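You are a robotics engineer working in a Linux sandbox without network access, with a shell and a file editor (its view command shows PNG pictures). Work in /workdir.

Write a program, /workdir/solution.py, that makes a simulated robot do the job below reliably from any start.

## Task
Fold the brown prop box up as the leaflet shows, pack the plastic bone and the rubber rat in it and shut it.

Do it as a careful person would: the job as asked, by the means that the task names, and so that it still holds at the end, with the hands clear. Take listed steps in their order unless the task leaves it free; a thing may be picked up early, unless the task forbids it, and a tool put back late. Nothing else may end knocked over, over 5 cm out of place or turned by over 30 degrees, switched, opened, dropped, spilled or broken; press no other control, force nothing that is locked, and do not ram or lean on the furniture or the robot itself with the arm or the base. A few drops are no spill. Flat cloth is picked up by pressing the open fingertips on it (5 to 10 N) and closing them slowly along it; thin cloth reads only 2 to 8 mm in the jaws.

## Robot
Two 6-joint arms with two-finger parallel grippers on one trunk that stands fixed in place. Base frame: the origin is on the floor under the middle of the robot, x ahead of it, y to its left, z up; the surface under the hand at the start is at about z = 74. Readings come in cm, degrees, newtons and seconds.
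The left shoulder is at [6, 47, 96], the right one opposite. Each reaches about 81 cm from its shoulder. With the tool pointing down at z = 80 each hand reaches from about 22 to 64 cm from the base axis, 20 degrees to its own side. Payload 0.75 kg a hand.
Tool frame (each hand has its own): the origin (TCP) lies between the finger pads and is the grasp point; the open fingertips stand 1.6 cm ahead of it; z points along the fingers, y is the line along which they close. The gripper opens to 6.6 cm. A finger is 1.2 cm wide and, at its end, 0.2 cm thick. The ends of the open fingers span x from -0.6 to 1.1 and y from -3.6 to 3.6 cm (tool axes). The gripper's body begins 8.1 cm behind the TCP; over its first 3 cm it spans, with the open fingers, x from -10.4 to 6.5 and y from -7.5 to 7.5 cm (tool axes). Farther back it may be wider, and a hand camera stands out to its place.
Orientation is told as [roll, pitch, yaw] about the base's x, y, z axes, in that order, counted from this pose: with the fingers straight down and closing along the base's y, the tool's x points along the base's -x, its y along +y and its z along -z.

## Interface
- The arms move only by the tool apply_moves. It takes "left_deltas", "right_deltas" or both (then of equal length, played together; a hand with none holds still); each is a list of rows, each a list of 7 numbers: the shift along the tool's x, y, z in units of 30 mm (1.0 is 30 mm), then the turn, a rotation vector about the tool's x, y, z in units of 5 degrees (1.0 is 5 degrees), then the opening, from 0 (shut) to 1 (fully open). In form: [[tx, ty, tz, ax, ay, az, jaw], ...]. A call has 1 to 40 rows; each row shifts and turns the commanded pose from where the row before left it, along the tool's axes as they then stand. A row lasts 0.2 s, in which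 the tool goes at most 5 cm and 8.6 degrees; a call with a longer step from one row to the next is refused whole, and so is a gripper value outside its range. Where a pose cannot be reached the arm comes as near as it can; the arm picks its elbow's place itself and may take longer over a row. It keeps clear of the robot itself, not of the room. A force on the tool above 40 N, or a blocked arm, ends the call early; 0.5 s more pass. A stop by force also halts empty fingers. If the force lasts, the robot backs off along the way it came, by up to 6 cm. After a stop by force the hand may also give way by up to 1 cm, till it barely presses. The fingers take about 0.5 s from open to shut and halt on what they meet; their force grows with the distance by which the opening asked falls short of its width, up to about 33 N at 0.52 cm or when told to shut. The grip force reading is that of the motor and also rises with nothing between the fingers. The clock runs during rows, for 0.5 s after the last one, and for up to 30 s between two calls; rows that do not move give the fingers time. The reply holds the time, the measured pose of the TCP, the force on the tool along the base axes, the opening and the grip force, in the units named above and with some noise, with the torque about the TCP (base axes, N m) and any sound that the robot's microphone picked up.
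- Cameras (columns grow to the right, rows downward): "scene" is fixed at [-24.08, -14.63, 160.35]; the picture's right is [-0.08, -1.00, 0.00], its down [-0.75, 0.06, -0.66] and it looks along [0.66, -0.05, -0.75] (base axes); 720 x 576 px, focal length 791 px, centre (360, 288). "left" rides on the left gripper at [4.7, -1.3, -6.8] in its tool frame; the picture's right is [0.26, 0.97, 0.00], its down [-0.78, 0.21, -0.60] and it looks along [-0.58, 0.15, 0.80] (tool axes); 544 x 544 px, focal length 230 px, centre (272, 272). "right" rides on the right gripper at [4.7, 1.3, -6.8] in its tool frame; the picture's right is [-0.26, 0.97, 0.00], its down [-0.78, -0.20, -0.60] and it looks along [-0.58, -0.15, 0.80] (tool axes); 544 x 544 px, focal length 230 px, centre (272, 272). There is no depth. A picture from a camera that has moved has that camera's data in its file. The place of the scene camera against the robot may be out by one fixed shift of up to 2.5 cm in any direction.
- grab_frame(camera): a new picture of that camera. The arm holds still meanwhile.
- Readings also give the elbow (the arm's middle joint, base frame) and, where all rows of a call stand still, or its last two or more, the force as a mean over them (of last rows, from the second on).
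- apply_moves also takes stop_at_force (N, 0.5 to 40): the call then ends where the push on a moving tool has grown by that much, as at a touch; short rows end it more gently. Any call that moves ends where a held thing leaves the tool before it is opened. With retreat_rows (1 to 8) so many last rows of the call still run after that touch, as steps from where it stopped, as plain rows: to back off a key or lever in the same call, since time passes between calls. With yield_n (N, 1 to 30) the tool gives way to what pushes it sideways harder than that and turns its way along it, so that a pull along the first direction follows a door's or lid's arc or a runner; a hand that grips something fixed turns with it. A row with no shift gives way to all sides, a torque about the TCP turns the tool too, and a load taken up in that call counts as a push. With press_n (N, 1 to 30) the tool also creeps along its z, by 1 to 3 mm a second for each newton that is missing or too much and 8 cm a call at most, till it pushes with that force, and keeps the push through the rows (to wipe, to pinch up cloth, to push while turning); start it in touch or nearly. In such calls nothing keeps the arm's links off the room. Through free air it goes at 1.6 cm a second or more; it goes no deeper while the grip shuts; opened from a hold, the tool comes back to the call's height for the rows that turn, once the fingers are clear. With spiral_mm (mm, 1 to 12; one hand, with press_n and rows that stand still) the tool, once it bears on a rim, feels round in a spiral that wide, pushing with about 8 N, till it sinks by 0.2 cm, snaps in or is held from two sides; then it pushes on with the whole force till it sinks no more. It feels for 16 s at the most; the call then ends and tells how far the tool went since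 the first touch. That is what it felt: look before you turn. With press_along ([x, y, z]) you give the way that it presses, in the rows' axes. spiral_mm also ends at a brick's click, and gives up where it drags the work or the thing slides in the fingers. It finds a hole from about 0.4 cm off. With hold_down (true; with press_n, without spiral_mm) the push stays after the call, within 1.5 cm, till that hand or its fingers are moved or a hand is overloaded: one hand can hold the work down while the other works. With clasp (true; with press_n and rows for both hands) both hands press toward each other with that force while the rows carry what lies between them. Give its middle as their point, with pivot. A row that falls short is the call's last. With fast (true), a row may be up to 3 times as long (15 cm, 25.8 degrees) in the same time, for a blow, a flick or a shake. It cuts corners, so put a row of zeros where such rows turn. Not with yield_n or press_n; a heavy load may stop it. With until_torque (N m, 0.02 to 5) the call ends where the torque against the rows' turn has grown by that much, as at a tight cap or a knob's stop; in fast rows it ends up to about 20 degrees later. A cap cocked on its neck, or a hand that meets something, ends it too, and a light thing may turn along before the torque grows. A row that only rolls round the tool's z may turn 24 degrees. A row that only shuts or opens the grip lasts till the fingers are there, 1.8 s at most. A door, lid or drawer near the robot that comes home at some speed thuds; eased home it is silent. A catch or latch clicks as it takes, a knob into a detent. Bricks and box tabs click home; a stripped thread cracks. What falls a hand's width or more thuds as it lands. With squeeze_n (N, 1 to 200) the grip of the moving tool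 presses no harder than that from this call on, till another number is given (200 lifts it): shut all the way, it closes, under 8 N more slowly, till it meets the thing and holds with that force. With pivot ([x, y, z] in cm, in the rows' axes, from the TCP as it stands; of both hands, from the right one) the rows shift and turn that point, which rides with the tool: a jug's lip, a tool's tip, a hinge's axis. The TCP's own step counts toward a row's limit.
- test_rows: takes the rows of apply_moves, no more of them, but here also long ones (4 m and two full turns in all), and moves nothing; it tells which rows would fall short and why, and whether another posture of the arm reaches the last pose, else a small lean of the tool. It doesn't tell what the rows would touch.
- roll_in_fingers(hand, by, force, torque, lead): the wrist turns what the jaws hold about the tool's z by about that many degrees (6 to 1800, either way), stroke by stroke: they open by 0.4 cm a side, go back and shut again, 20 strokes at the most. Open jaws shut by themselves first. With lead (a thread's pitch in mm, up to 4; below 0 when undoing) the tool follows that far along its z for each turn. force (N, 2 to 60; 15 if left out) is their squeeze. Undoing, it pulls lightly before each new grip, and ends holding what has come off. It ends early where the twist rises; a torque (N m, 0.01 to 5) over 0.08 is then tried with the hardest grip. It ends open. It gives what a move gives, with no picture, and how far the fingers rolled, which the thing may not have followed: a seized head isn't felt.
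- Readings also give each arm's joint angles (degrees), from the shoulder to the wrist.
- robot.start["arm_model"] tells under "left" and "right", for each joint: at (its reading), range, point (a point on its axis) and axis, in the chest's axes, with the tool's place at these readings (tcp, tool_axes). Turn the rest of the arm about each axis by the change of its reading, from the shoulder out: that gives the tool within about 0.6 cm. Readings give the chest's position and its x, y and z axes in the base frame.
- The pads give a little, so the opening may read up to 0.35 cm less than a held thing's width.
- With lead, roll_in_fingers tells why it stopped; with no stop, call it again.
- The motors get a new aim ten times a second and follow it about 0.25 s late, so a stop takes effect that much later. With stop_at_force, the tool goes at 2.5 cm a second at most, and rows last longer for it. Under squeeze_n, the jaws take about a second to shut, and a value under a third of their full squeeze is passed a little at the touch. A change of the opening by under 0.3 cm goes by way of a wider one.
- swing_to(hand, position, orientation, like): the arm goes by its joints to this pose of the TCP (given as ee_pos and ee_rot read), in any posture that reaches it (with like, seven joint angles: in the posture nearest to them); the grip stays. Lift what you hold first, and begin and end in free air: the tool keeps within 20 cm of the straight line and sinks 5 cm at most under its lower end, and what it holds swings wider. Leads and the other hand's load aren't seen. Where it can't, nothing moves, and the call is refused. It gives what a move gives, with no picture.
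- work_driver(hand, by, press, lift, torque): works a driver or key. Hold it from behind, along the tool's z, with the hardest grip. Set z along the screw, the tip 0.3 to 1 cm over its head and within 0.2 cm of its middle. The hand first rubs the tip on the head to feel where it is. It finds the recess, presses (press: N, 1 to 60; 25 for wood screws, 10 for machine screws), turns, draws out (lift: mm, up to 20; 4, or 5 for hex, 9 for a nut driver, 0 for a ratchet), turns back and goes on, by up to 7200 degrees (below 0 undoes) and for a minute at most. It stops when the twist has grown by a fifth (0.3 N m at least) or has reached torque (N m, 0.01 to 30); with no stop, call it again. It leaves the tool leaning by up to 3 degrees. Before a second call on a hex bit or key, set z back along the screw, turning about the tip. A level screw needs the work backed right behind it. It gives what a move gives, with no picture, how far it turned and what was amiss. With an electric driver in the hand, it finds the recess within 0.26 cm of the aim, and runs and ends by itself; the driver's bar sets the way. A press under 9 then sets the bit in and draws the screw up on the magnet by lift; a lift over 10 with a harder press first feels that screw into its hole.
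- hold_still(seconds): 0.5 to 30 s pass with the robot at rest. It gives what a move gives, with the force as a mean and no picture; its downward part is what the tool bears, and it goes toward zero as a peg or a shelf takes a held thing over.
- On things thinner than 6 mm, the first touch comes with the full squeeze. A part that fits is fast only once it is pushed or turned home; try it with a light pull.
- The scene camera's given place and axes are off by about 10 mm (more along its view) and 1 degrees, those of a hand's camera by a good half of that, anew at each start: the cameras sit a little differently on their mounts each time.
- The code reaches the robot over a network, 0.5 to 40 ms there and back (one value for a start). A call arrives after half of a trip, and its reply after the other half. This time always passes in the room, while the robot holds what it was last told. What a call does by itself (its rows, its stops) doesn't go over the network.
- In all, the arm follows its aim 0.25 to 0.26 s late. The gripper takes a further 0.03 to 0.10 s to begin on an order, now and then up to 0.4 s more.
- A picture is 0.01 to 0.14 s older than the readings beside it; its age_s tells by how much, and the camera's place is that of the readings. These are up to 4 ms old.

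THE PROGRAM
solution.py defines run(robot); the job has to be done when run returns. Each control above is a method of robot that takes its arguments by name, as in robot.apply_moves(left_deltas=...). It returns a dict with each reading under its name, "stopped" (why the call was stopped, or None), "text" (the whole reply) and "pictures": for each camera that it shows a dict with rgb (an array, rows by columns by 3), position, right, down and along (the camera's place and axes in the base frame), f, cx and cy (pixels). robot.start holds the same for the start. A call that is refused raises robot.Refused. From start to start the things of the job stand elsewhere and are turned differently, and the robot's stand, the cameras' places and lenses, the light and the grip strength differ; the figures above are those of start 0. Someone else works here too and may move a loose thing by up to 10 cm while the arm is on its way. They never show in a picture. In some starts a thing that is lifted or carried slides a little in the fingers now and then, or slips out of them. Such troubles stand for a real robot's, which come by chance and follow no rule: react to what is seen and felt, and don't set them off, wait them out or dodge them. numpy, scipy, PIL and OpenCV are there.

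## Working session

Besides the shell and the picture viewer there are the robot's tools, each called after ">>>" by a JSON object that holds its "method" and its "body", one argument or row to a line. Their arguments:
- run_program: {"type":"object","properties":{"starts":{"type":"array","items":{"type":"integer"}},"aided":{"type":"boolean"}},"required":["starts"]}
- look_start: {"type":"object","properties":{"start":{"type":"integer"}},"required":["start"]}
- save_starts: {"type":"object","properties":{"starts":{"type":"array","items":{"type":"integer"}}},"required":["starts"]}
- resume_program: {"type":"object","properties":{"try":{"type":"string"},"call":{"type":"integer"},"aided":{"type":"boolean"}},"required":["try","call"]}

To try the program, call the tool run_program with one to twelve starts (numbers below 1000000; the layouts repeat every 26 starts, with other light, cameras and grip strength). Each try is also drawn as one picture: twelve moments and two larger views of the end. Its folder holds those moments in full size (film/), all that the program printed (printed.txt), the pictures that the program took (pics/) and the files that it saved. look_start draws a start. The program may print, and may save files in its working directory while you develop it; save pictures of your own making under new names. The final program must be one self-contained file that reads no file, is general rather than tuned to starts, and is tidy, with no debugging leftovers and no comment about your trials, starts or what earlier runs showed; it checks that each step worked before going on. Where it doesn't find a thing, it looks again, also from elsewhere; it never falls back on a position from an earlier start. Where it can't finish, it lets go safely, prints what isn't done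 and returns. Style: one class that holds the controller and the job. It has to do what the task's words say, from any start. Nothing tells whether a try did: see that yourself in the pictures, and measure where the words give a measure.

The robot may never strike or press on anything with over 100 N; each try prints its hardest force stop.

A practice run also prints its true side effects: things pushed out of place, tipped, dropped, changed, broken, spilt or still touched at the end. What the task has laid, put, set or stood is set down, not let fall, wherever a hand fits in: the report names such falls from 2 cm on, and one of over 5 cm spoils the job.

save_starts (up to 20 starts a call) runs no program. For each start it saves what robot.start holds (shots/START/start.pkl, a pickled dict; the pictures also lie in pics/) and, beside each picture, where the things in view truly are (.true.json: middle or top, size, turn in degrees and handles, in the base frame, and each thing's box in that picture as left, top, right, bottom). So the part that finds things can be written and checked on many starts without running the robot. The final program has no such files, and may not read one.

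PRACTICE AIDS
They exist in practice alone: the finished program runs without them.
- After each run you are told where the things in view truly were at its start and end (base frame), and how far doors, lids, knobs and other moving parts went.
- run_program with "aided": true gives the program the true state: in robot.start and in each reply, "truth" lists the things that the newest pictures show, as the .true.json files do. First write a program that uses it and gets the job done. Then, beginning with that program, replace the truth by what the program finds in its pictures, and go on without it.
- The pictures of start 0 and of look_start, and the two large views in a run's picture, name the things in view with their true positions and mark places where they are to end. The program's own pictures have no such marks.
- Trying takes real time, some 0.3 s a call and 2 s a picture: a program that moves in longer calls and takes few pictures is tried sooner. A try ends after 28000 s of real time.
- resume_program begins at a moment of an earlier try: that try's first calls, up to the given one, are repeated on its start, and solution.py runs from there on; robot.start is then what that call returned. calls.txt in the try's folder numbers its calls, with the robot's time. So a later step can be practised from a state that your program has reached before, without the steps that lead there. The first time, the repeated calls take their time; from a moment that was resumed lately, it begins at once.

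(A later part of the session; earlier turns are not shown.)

```bash
cd /workdir; cat mk.sh lg.sh; cat dev/fit0.py dev/lib2.py dev/ctl2.py dev/ops.py
```

```text
#!/bin/sh
cat dev/lib1.py dev/model.py dev/fit0.py dev/est0.py dev/lib2.py dev/ops.py "$@" | grep -v '^from model' > solution.py
#!/bin/sh
r=$1; shift
for s in "$@"; do echo "== $s"; sed -n '/BEGIN/,$p' runs/${r}_start$s/log.txt | grep -v -e BEGIN -e ^FLAP -e '^look' | sed -e "s/stopped: //" | cut -c1-${W:-230}; done
from model import *
from scipy.ndimage import map_coordinates
def flat_samples(step=.5):
    sil=[];cre=[]
    polys={n:np.array(v[3]) for n,v in PANELS.items()}
    for n,P in polys.items():
        for i in range(len(P)):
            a,b=P[i],P[(i+1)%len(P)]; L=np.linalg.norm(b-a); d=(b-a)/L; nr=A(d[1],-d[0])
            if L<.8: continue
            k=max(1,int(L/step))
            for s in (np.arange(k)+.5)/k:
                if min(s,1-s)*L<.25: continue
                p=a+s*(b-a)
                ins=lambda q:any(cv2.pointPolygonTest(Q.astype(np.float32),tuple(map(float,q)),False)>0 for Q in polys.values())
                if not any(ins(p+nr*e) for e in (.1,.4,.8)): sil.append([*p,*nr])
                elif ins(p+nr*.05) and n not in('wall top','inner wall') and (nr[0]+nr[1])>0 and abs(p[1]-13.56)>.1: cre.append([*p,*nr])
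    return np.array(sil),np.array(cre)
SIL,CRE=flat_samples()
def feats(rgb):
    I=rgb.astype(np.float32)+4
    lum=I.mean(2); ref=np.percentile(lum,85)
    ch=np.log(cv2.GaussianBlur(I[...,0],(0,0),.8)/cv2.GaussianBlur(I[...,1],(0,0),.8))
    dark=cv2.morphologyEx((lum<.36*ref).astype(np.uint8),cv2.MORPH_OPEN,np.ones((7,7),np.uint8))
    dark=cv2.dilate(dark,np.ones((7,7),np.uint8))
    return ch,np.log(lum),dark
def proj(P,R,c,f,cx,cy):
    Q=(P-c)@R.T; return Q[:,:2]/np.maximum(Q[:,2:],.5)*f+[cx-.5,cy-.5],Q
def fit(pic,R,c,sig=(1.2,4.),verbose=False):
    """R,c: camera in the box frame"""
    ch,lum,dark=feats(pic['rgb']); f,cx,cy=pic['f'],pic['cx'],pic['cy']; H,W=ch.shape
    R0,c0=R.copy(),c.copy()
    for it,(rng,sg) in enumerate([(40,14),(40,10),(30,7),(20,5),(14,3),(10,2),(8,1.3),(6,1),(6,1)]):
        rows=[]
        for kind,S in (('s',SIL),('c',CRE)):
            if kind=='c' and it<3: continue
            N=np.c_[S[:,2:],0*S[:,0]]
            P=np.c_[S[:,:2],0*S[:,0]+.3]
            if kind=='s': P[:,2]=np.where(((c-P)*N).sum(1)>0,0,.3)
            uv,Q=proj(P,R,c,f,cx,cy); T=np.cross(N,[0,0,1])
            t=proj(P+T*.05,R,c,f,cx,cy)[0]-uv; t/=np.linalg.norm(t,axis=1,keepdims=True)+1e-9
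            n=np.c_[t[:,1],-t[:,0]]; dn=((proj(P+N*.05,R,c,f,cx,cy)[0]-uv)*n).sum(1)/.05; n*=np.sign(dn)[:,None]; sc=abs(dn)
            ok=(Q[:,2]>2)&(uv[:,0]>3)&(uv[:,0]<W-4)&(uv[:,1]>3)&(uv[:,1]<H-4)
            uv,Q,n,t,sc=uv[ok],Q[ok],n[ok],t[ok],sc[ok]
            d=np.arange(-rng,rng+.1,.5)
            def prof(im,off):
                G=uv[:,None,None]+n[:,None,None]*(d[None,:,None,None]+np.reshape(off,(-1,1,1,1)))+t[:,None,None]*np.array([-2,0,2.])[None,None,:,None]
                return cv2.remap(im,G[...,0].reshape(len(uv),-1).astype(np.float32),G[...,1].reshape(len(uv),-1).astype(np.float32),cv2.INTER_LINEAR,borderMode=cv2.BORDER_REPLICATE).reshape(G.shape[:3]).mean(2)
            if len(uv)==0: continue
            bad=prof(dark.astype(np.float32),0)>.1
            if kind=='s':
                s=(prof(ch,-1)+prof(ch,-2)-prof(ch,1)-prof(ch,2))/2/.04
                if rng<10: s=(prof(ch,-1)-prof(ch,1))/.03
            else:
                w=np.maximum(sc*.35,1.5); lb=cv2.GaussianBlur(lum,(0,0),1.2)
                s=((prof(lb,w)+prof(lb,-w))/2-prof(lb,0)-.5*abs(prof(lb,w)-prof(lb,-w)))/.025
            s=np.where(bad,0,s).clip(0,None)
            pk=(s>=np.roll(s,1,1))&(s>np.roll(s,-1,1))&(s>1)
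            sc_=np.where(pk,np.minimum(s,3)*np.exp(-d**2/2/(sg*2)**2),0)
            j=sc_.argmax(1); good=(sc_.max(1)>.1)&(j>0)&(j<len(d)-1); j=j.clip(1,len(d)-2); i=np.arange(len(j))
            a,b_,c_=s[i,j-1],s[i,j],s[i,j+1]; r=d[j]+.25*(a-c_)/np.minimum(a-2*b_+c_,-1e-6)
            gq=np.c_[n*f/Q[:,2:],-(n*Q[:,:2]).sum(1)*f/Q[:,2]**2]@R   # d pixel / d point
            Pw=Q@R
            J=np.c_[-gq,-np.cross(Pw,gq)*np.pi/180]
            s0=sg*(1 if kind=='s' else np.maximum(1,sc*.12))
            w=1/(1+(r/s0)**2)**(1 if it<3 else 2)/s0**2*.3
            rows.append((J[good],r[good],w[good]))
        J,r,w=[np.concatenate(x) for x in zip(*rows)]
        x0=np.r_[c-c0,VR(R.T@R0)]; Pi=np.diag([1/sig[0]**2]*3+[1/sig[1]**2]*3)
        Hh=J.T@(J*w[:,None]); dx=np.linalg.solve(Hh+Pi,J.T@(w*r)-Pi@x0)
        c=c+dx[:3]; R=(RV(dx[3:])@R.T).T
    return R,c,Hh,(abs(r)<1.5).sum(),np.median(abs(r))
def V(v,d=1): return '('+','.join(f'{x+0:.{d}f}' for x in np.round(v,d)+0.)+')'
KJ=A(1.4,4.2,5,.8,1.2,.17); FR=A(.15,1.14,.4,.15,.28,.17)
def grav(h,q):
    p,R,ax,pt=fk(h,q); up=unit(pt[2]-pt[1]); n=np.cross
    return sum(m*.0981*ax[1]@n(c-pt[1],[0,0,-1]) for m,c in [(0.8,pt[1]+up*21),(0.32,(pt[2]+pt[3])/2),(0.41,pt[3]-ax[3]*4),(0.72,p-R[:,2]*11.5)])
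class Way:
    def __init__(s,p,R=None,F=(0,0,0),jaw=None,pt=None,n=None): s.p,s.R,s.F,s.jaw,s.pt,s.n=A(*p),R,A(*F),jaw,pt,n
class Ctl(Cal):
    def __init__(s,robot):
        super().__init__(robot)
        s.sg={h:np.zeros(6) for h in SG}; s.F={h:np.zeros(3) for h in SG}; s.pt={h:TIP for h in SG}; s.rec=[]; s.cap=39; s.low=1
    def aimed(s,h,q,sg,F):
        p,R,ax,pt=fk(h,q); g=grav(h,q)-6.5
        fr=FR+[0,.1*g,0,0,0,0]
        if F.any():
            F0=np.linalg.solve(np.hstack([np.cross(ax,(p-pt)/100),ax]),sg*fr*KJ)[:3]
            ks=np.arange(1,.6,-.04); nn=np.linalg.norm(F0+ks[:,None]*F,axis=1); k=ks[np.argmax(nn<max(s.cap,nn.min()+1.5))]; F=F*k; s.low=min(s.low,k)
        return q+sg*fr-[0,.39+.22*g,.05,0,0,0]+np.cross(ax,(p+R@s.pt[h]-pt)/100)@F/KJ
    def row(s,h,q,sg,F,jaw):
        p,R=fk(h,s.aimed(h,q,sg,F))[:2]; p0,Ra=s.cmd[h]; d=Ra.T@(p-p0); w=VR(Ra.T@R)
        k=min(1,4.8/max(np.linalg.norm(d),1e-9),8.4/max(np.linalg.norm(w),1e-9)); d,w=d*k,w*k
        s.cmd[h]=(p0+Ra@d,Ra@RV(w))
        return [float(x) for x in (*d/3,*w/5,jaw)]
    def play(s,seq,learn=.5,tag='',pre=True,**kw):
        """seq: hand -> list of (q,F,jaw), equal lengths"""
        rows={h:[] for h in seq}
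        for i in range(len(next(iter(seq.values())))):
            new={h:np.clip(s.sg[h]+(seq[h][i][0]-s.q[h])/.03,-1,1) for h in seq}
            if pre and any((abs(new[h]-s.sg[h])*FR).max()>.6 for h in seq):
                for h in seq: rows[h].append(s.row(h,s.q[h],new[h],s.F[h],s.jaw[h]))
            for h in seq:
                s.q[h],s.F[h],s.jaw[h]=seq[h][i]; s.sg[h]=new[h]
                rows[h].append(s.row(h,s.q[h],s.sg[h],s.F[h],s.jaw[h]))
        for h in seq: rows[h].append(s.row(h,s.q[h],s.sg[h],s.F[h],s.jaw[h]))
        for i in range(0,len(rows[h]),40):
            r=s.r.apply_moves(**{h+'_deltas':rows[h][i:i+40] for h in seq},**kw); s.last=r; s.note(r); s.calls+=1
            if r['stopped']: break
        extra=[l for l in r['text'].split('\n') if l.split(':')[0].replace('left_','').replace('right_','') not in STD and 'allow a turn' not in l and 'stops so far' not in l]
        out=''
        for h in seq:
            p,R=s.meas(h); pd,Rd=fk(h,s.q[h])[:2]; o,F=s.E.box()
            e=p+R@s.pt[h]-pd-Rd@s.pt[h]
            out+=f" {h[0]} {V(s.where(h,s.pt[h]))} e{V(F.T@e)} F{V(F.T@r[h+'_force'],0)} w{r[h+'_grip_width']:.1f}"
            s.rec.append(dict(h=h,qc=ik(h,*s.cmd[h],s.q[h]),qm=readq(h,r),qd=s.q[h],sg=s.sg[h],F=r[h+'_force'],T=r[h+'_torque'],Fd=s.F[h],stop=r['stopped'],n=s.calls))
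            if r['stopped'] or 'out of reach' in r['text']:
                s.cmd[h]=(p,R); s.q[h]=readq(h,r); s.F[h]=np.zeros(3); s.sg[h]=np.zeros(6)
            elif learn and (learn>.6 or not s.F[h].any()):
                s.cmd[h]=(s.cmd[h][0]+learn*(p-pd),RV(learn*VR(R@Rd.T))@s.cmd[h][1])
        extra=' '.join(extra).replace('stopped: ','').replace('the force on the tool passed its limit','F').replace(' hand','').replace('out of reach, approached as far as the arm can','OUT').split('(the readings')[0].split('; the commanded')[0]
        if tag!='-': s.say(f"#{s.calls} {tag}{out} |",s.angles(),extra[:90])
        elif extra: s.say(f"  !{s.calls}{out}",extra[:90])
        return r
    def solve(s,h,pb,Rb,pt,near):
        o,F=s.E.box(); R=F@Rb; p=o+F@A(*pb)-R@pt; x=s.E.x[s.E.sl(h)]; pm,Rm=p,R; q=near
        for i in range(3):
            q=ik(h,pm,Rm,near)
            if margin(q)<2: s.save(); raise RuntimeError(f'no reach {h} {pb} {q}')
            if i==2: return q
            pt_,Rt=arm_true(h,q,x); pm=pm+p-pt_; Rm=R@Rt.T@Rm
    def planned(s,h):
        o,F=s.E.box(); p,R=arm_true(h,s.q[h],s.E.x[s.E.sl(h)]); return F.T@(p+R@s.pt[h]-o),F.T@R
    def mv(s,step=2,turn=5,**kw):
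        plans={h:kw.pop(h) for h in SG if h in kw}; plans={h:(v if isinstance(v,list) else [v]) for h,v in plans.items()}
        seq={h:[] for h in plans}; Fb=s.E.box()[1]; cur={}
        for h in plans:
            if plans[h][0].pt is not None: s.pt[h]=plans[h][0].pt
            cur[h]=(*s.planned(h),s.F[h],s.jaw[h],s.q[h])
        for ws in zip(*plans.values()):
            n=1
            for h,w in zip(plans,ws):
                if w.R is None: w.R=cur[h][1]
                if w.jaw is None: w.jaw=cur[h][3]
                n=max(n,w.n or 1,np.linalg.norm(w.p-cur[h][0])/step,np.linalg.norm(VR(w.R@cur[h][1].T))/turn,np.linalg.norm(Fb@w.F-cur[h][2])/4)
            n=int(np.ceil(n-1e-3))
            for h,w in zip(plans,ws):
                p,R,F,j,q=cur[h]; rv=VR(w.R@R.T)
                for t in np.arange(1,n+1)/n:
                    q=s.solve(h,p+(w.p-p)*t,RV(rv*t)@R,s.pt[h],q); seq[h].append((q,F+(Fb@w.F-F)*t,j+(w.jaw-j)*t))
                cur[h]=(w.p,w.R,Fb@w.F,w.jaw,q)
        return s.play(seq,**kw)
    def swing(s,jaw=None,**kw):
        qs={h:kw.pop(h) for h in SG if h in kw}
        for h,w in qs.items():
            if isinstance(w,Way):
                if w.pt is not None: s.pt[h]=w.pt
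                if w.jaw is not None: s.jaw[h]=w.jaw
                qs[h]=s.solve(h,w.p,w.R,s.pt[h],None)
        n=int(max(max(abs(q-s.q[h]).max()/6,np.linalg.norm(fk(h,q)[0]-fk(h,s.q[h])[0])/3.5,np.linalg.norm(VR(fk(h,q)[1].T@fk(h,s.q[h])[1]))/6.5) for h,q in qs.items()))+1
        return s.play({h:[(s.q[h]+(q-s.q[h])*t,np.zeros(3),s.jaw[h] if jaw is None else jaw) for t in np.arange(1,n+1)/n] for h,q in qs.items()},pre=False,**kw)
    def travel(s,h,p,R,jaw=None): return s.swing(jaw=jaw,**{h:ik(h,p,R)})
    def ang(s,n): return s.T.get(n,{'now':0})['now']
    def wd(s,h): return s.last[h+'_grip_width']
    def shift(s):
        o,F=s.E.box(); return F.T@(A(*s.T['brown prop box']['centre'])-o)
    def angles(s,all=False):
        b=s.T['brown prop box']; o,F=s.E.box(); old=s.__dict__.setdefault('shown',{}); ch={n:t['now'] for n,t in s.T.items() if 'now' in t and abs(t['now']-(0 if all else old.get(n,0)))>2.5}; old.update(ch)
        return ' '.join(f"{''.join(w[0] for w in n.split())}={a:.0f}" for n,a in ch.items())+f" B{V((F.T@(A(*b['centre'])-o))[:2])}{(b['yaw']-s.E.x[-1])%360-180:.0f}"+(f" t{b['tilt']}" if b['tilt'] else '')
    def save(s): pickle.dump(s.log,open('log.pkl','wb')); pickle.dump(s.rec,open('rec.pkl','wb'))
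    def wait(s,t): s.last=s.r.hold_still(seconds=t); s.calls+=1; s.note(s.last); s.say(f'#{s.calls} wait',t,s.angles())
    def sync(s):
        t=s.T['brown prop box']; s.E.x[-3:-1]=t['centre'][:2]; d=(t['yaw']-s.E.x[-1])%360-180; s.E.x[-1]+=d if abs(d)>.9 else 0
    def store(s): pickle.dump({k:getattr(s,k) for k in 'E cmd q jaw T calls sg F pt'.split()}|dict(E=(s.E.x,s.E.P)),open(f'state{s.calls}.pkl','wb'))
    def load(s,f):
        d=pickle.load(open(f,'rb')); T={**d['T'],**s.T}; E=Est([0,0],0); E.x,E.P=d['E']; s.__dict__.update(d); s.E=E; s.T=T
PARK={'left':A(27,24,101),'right':A(28,-42,102)}
def begin(robot,n=5):
    b=Ctl(robot); b.start_est()
    for h,oth in (('left','right'),('right','left')):
        b.travel(oth,PARK[oth],rot([0,0,0])); b.calibrate(h,n)
    b.travel('right',PARK['right'],rot([0,0,0])); b.pic('scene'); b.store(); b.say('BEGIN')
    return b
import re
def row(s,h,q,sg,F,jaw):
    p,R=fk(h,s.aimed(h,q,sg,F)+s.bias[h])[:2]; p0,Ra=s.cmd[h]; d=Ra.T@(p-p0); w=VR(Ra.T@R)
    k=min(1,4.8/max(np.linalg.norm(d),1e-9),8.4/max(np.linalg.norm(w),1e-9)); d,w=d*k,w*k
    s.cmd[h]=(p0+Ra@d,Ra@RV(w))
    return [float(x) for x in (*d/3,*w/5,jaw)]
def play(s,seq,learn=.5,tag='',pre=True,retry=2,**kw):
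    s.__dict__.setdefault('bias',{h:np.zeros(6) for h in SG}); s.__dict__.setdefault('bvar',{h:np.ones(6) for h in SG}); done=0; note=''
    for attempt in range(retry+1):
        rows={h:[] for h in seq}; idx=[]; m0={h:readq(h,s.last) for h in seq}
        at={h:s.q[h] if np.linalg.norm(s.F[h])>5 else m0[h] for h in seq}; run={h:np.zeros(6) for h in seq}
        def add():
            for h in seq: rows[h].append(s.row(h,s.q[h],s.sg[h],s.F[h],s.jaw[h]))
            idx.append(i)
        for i in range(done,len(next(iter(seq.values())))):
            flip=False
            for h in seq:
                d=seq[h][i][0]-at[h]; go=(d*s.sg[h]>0)|(abs(d)>.12); new=np.where(go,np.sign(d),s.sg[h])
                run[h]=np.where(new==s.sg[h],run[h],0)+go*abs(d); at[h]=np.where(go,seq[h][i][0],at[h]); flip|=(abs(new-s.sg[h])*FR).max()>.9; s.sg[h]=new
            if pre and flip: add()
            for h in seq: s.q[h],s.F[h],s.jaw[h]=seq[h][i]
            add()
        add()
        for k in range(0,len(idx),40):
            r=s.r.apply_moves(**{h+'_deltas':rows[h][k:k+40] for h in seq},**kw); s.last=r; s.note(r); s.calls+=1
            if r['stopped']: break
        for h in seq: s.rec.append(dict(h=h,qc=ik(h,*s.cmd[h],s.q[h]),qm=readq(h,r),qd=s.q[h],sg=s.sg[h],F=r[h+'_force'],T=r[h+'_torque'],Fd=s.F[h],stop=r['stopped'],n=s.calls,bias=s.bias[h]))
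        if not r['stopped']: break
        m=re.search(r'row (\d+)',r['stopped']); done=idx[min(len(idx)-1,k+(int(m.group(1))-1 if m else 0))]; note+=f"[stop {done} {r['stopped'][-60:] if 'force on' not in r['stopped'] else ''}]"
        for h in SG:
            s.cmd[h]=s.meas(h); s.bias[h]=np.zeros(6); s.bvar[h]=np.ones(6)
            if h in seq: s.bias[h]=np.clip(1.25*(seq[h][done][0]-(seq[h][done-1][0] if done else m0[h])),-FR,FR); s.q[h]=readq(h,r); s.sg[h]=np.zeros(6); s.F[h]=np.zeros(3)
            elif s.F[h].any():
                s.last=s.r.apply_moves(**{h+'_deltas':[s.row(h,s.q[h],s.sg[h],s.F[h]*t,s.jaw[h]) for t in(.3,.6,.8,1,1)]}); s.calls+=1; note+=f"rehold{s.last[h+'_force'][2]:.0f}"
    extra=[l for l in r['text'].split('\n') if l.split(':')[0].replace('left_','').replace('right_','') not in STD and 'allow a turn' not in l and 'stops so far' not in l and 'stopped' not in l]
    out=''
    for h in seq:
        p,R=s.meas(h); pd,Rd=fk(h,s.q[h])[:2]; o,F=s.E.box()
        e=p+R@s.pt[h]-pd-Rd@s.pt[h]
        out+=f" {h[0]} {V(s.where(h,s.pt[h]))} e{V(F.T@e)} F{V(F.T@r[h+'_force'],0)} w{r[h+'_grip_width']:.1f}"
        if 'out of reach' in r['text']: s.cmd[h]=(p,R); s.q[h]=readq(h,r); s.F[h]=np.zeros(3); s.sg[h]=np.zeros(6)
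        elif not r['stopped'] and np.linalg.norm(s.F[h])<8 and r[h+'_grip_force']<8+30*(r[h+'_grip_width']<.1) and (learn or s.F[h].any()):
            noise=A(.15,.17,.3,.6,.3,.8)**2+(A(1.2,.5,.3,1,.8,.5)**2 if s.F[h].any() else 0); v=s.bvar[h]+.03*noise; k=v/(v+noise)*(run[h]>.7)
            s.bias[h]=s.bias[h]+k*np.clip(s.q[h]-readq(h,r),-2,2); s.bvar[h]=v*(1-k)+.01
    extra=note+' '.join(extra).replace(' hand','').replace('out of reach, approached as far as the arm can','OUT').split('(the readings')[0].split('; the commanded')[0]
    if tag!='-': s.say(f"#{s.calls} {tag}{out} |",s.angles(),extra[:90])
    elif extra: s.say(f"  !{s.calls}{out}",extra[:90])
    return r
Ctl.play=play; Ctl.row=row
def store(s): pickle.dump({k:getattr(s,k) for k in 'E cmd q jaw T calls sg F pt bias bvar'.split()}|dict(E=(s.E.x,s.E.P)),open(f'state{s.calls}.pkl','wb'))
Ctl.store=store
BODY=np.array([(-10.4,2.5,-10.2),(-10.4,-2.5,-10.2),(6.5,2,-7),(6.5,-2,-7),(2,7.5,-8.1),(-2,7.5,-8.1),(2,-7.5,-8.1),(-2,-7.5,-8.1)])
UP=A(0,0,1); CORNER=A(1.1,0,1.7)
class Flap:
    def __init__(s,b,h,hinge,u,t,L,lam=22,cs=1):
        s.b,s.h,s.h0,s.u,s.t,s.L,s.lam,s.cs=b,h,A(*hinge,0),A(*u,0),A(*t,0),L,lam,cs
    def R(s,phi):
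        f=np.radians(phi); c=s.u*np.cos(f)+UP*np.sin(f); l=np.radians(s.lam)
        z=(s.u*np.sin(f)-UP*np.cos(f))*np.cos(l)+s.t*np.sin(l); R=aim(z,c)
        return (R if s.cs*R[:,0]@s.t<0 else aim(z,-c)),c
    def way(s,ui,z,phi,w,cmd=None,F=0,n=None):
        R,c=s.R(phi)
        return Way(s.h0+s.u*ui+UP*z+c*w/2,R,F=(0,0,-F),jaw=np.clip((w if cmd is None else cmd)/6.59,0,1),pt=CORNER if s.cs>0 else A(-.6,0,1.7),n=n)
    def width(s,ui,phi,al):
        a,f=np.radians([al,phi]); return (s.L*np.cos(a)-ui)*np.cos(f)+(s.L*np.sin(a)-.15)*np.sin(f)
    def stroke(s,ui,al0,phi0,phi1,F,bite):
        a=np.radians(al0); r0=A(s.L*np.cos(a)-ui,s.L*np.sin(a)-.15); f=np.radians(phi0); hgt=r0@[-np.sin(f),np.cos(f)]
        out=[]
        for phi in np.r_[phi0+3,np.linspace(phi0+7,phi1,int((phi1-phi0-7)/5)+2)]:
            al=np.arange(0,120,.5); f=np.radians(phi); hh=-(s.L*np.cos(np.radians(al))-ui)*np.sin(f)+(s.L*np.sin(np.radians(al))-.15)*np.cos(f)
            al=al[np.argmin(abs(hh-hgt)+(al>phi+80))]; w=s.width(ui,phi,al); out.append(s.way(ui,.3,phi,w,w-bite,F))
        return out,al,w
    def fold(s,sq=6,F=9,top=40,ui=-.55):
        b,h=s.b,s.h; mv=lambda w,**k:b.mv(**{h:w},**k); w0=s.L-ui; W=min(6.55,w0+1.3)
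        b.swing(**{h:s.way(ui-.25,7,-4.5,W)}); mv(s.way(ui-.25,1.5,-4.5,W))
        mv([s.way(ui-.25,.4,-4.5,W,F=3,n=3),s.way(ui-.25,.4,-4.5,w0,F=3,n=3)],tag='touch')
        ui2=ui-.25
        mv([s.way(ui2,.3,-2.7,w0,F=F,n=2),s.way(ui2,.3,-2.7,w0,w0-.6,F,n=1),s.way(ui2,.3,-2.7,w0,w0-.6,F,n=3)],squeeze_n=sq,tag='bite')
        s.h0=s.h0+s.u*(ui2-ui)
        al=0; phi0=-2.7
        for k in range(2):
            ws,al,w=s.stroke(ui,al,phi0,top,F,.6); mv(ws,tag=f'stroke{k} a{al:.0f} w{w:.1f}')
            al-=21; w=s.width(ui,0,al); phi0=0
            mv([s.way(ui,.3,top,W,F=F,n=3),s.way(ui,.3,0,W,F=F)],tag='back')
            if k==0: mv([s.way(ui,.3,0,w,w-.6,F,n=4),s.way(ui,.3,0,w,w-.6,F,n=3)],tag=f'rebite w{w:.1f}')
        mv([s.way(ui,.3,0,w,F=F,n=4),s.way(ui,.3,8,w/2,F=F/2,n=4),s.way(-.15,.5,0,.3,0,n=4),s.way(-.15,.5,0,.3,0,n=3)],squeeze_n=12,tag='pinch')
    def bend(s,phi,hold=0):
        b,h=s.b,s.h; mv=lambda w,**k:b.mv(**{h:w},**k)
        P=lambda f,w=.3,c=0,n=None:s.way(-.35*np.sin(np.radians(f))-w/2*np.cos(np.radians(f)),.15+.35*np.cos(np.radians(f))-w/2*np.sin(np.radians(f)),f,w,c,n=n)
        mv([P(0,n=5),P(0,n=2),P(phi/2),P(phi),P(phi,n=2)],learn=0,tag=f'bend{phi}')
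        if hold: b.wait(hold)
        f=max(0,phi-20); mv([P(f),s.way(-2,1.5,0,4,n=5),s.way(-2,1.5,0,4,n=2)],learn=0,tag='let go')
    def leave(s): s.b.mv(**{s.h:s.way(-2,8,0,4)})
def begin_right(robot,n=6):
    b=Ctl(robot); b.start_est()
    b.travel('left',PARK['left'],rot([0,0,0])); b.calibrate('right',n)
    b.travel('right',PARK['right'],rot([0,0,0])); b.pic('scene'); b.store(); b.say('BEGIN')
    return b
def score(b,h,ways):
    o,F=b.E.box(); m=99; near=None
    for w in ways:
        R=F@w.R; q=ik(h,o+F@w.p-R@(TIP if w.pt is None else w.pt),R,near)
        if q is None: return -99
        near=q; m=min(m,margin(q),q[4]-15,(q[2]-52)*.7); B=o+F@w.p+(BODY-(TIP if w.pt is None else w.pt))@R.T
        m=min(m,6*np.maximum(B[:,0]-19,B[:,2]-86).min(),6*(B[:,2]-75).min())
    return m
def best_flap(b,h,hg,u,t,L,ss,lams):
    c=[Flap(b,h,A(*hg)+A(*t)*s,u,A(*t)*sg,L,lam,cs) for s in ss for sg in (1,-1) for lam in lams for cs in (1,-1)]
    sc=[score(b,h,[f.way(-.6,.3,p,6.5) for p in range(-5,41,9)]+[f.way(-2,8,0,4)]) for f in c]; f=c[int(np.argmax(sc))]
    b.say('FLAP',hg,f.h0,f.t,f.lam,f.cs,round(max(sc))); return f
```

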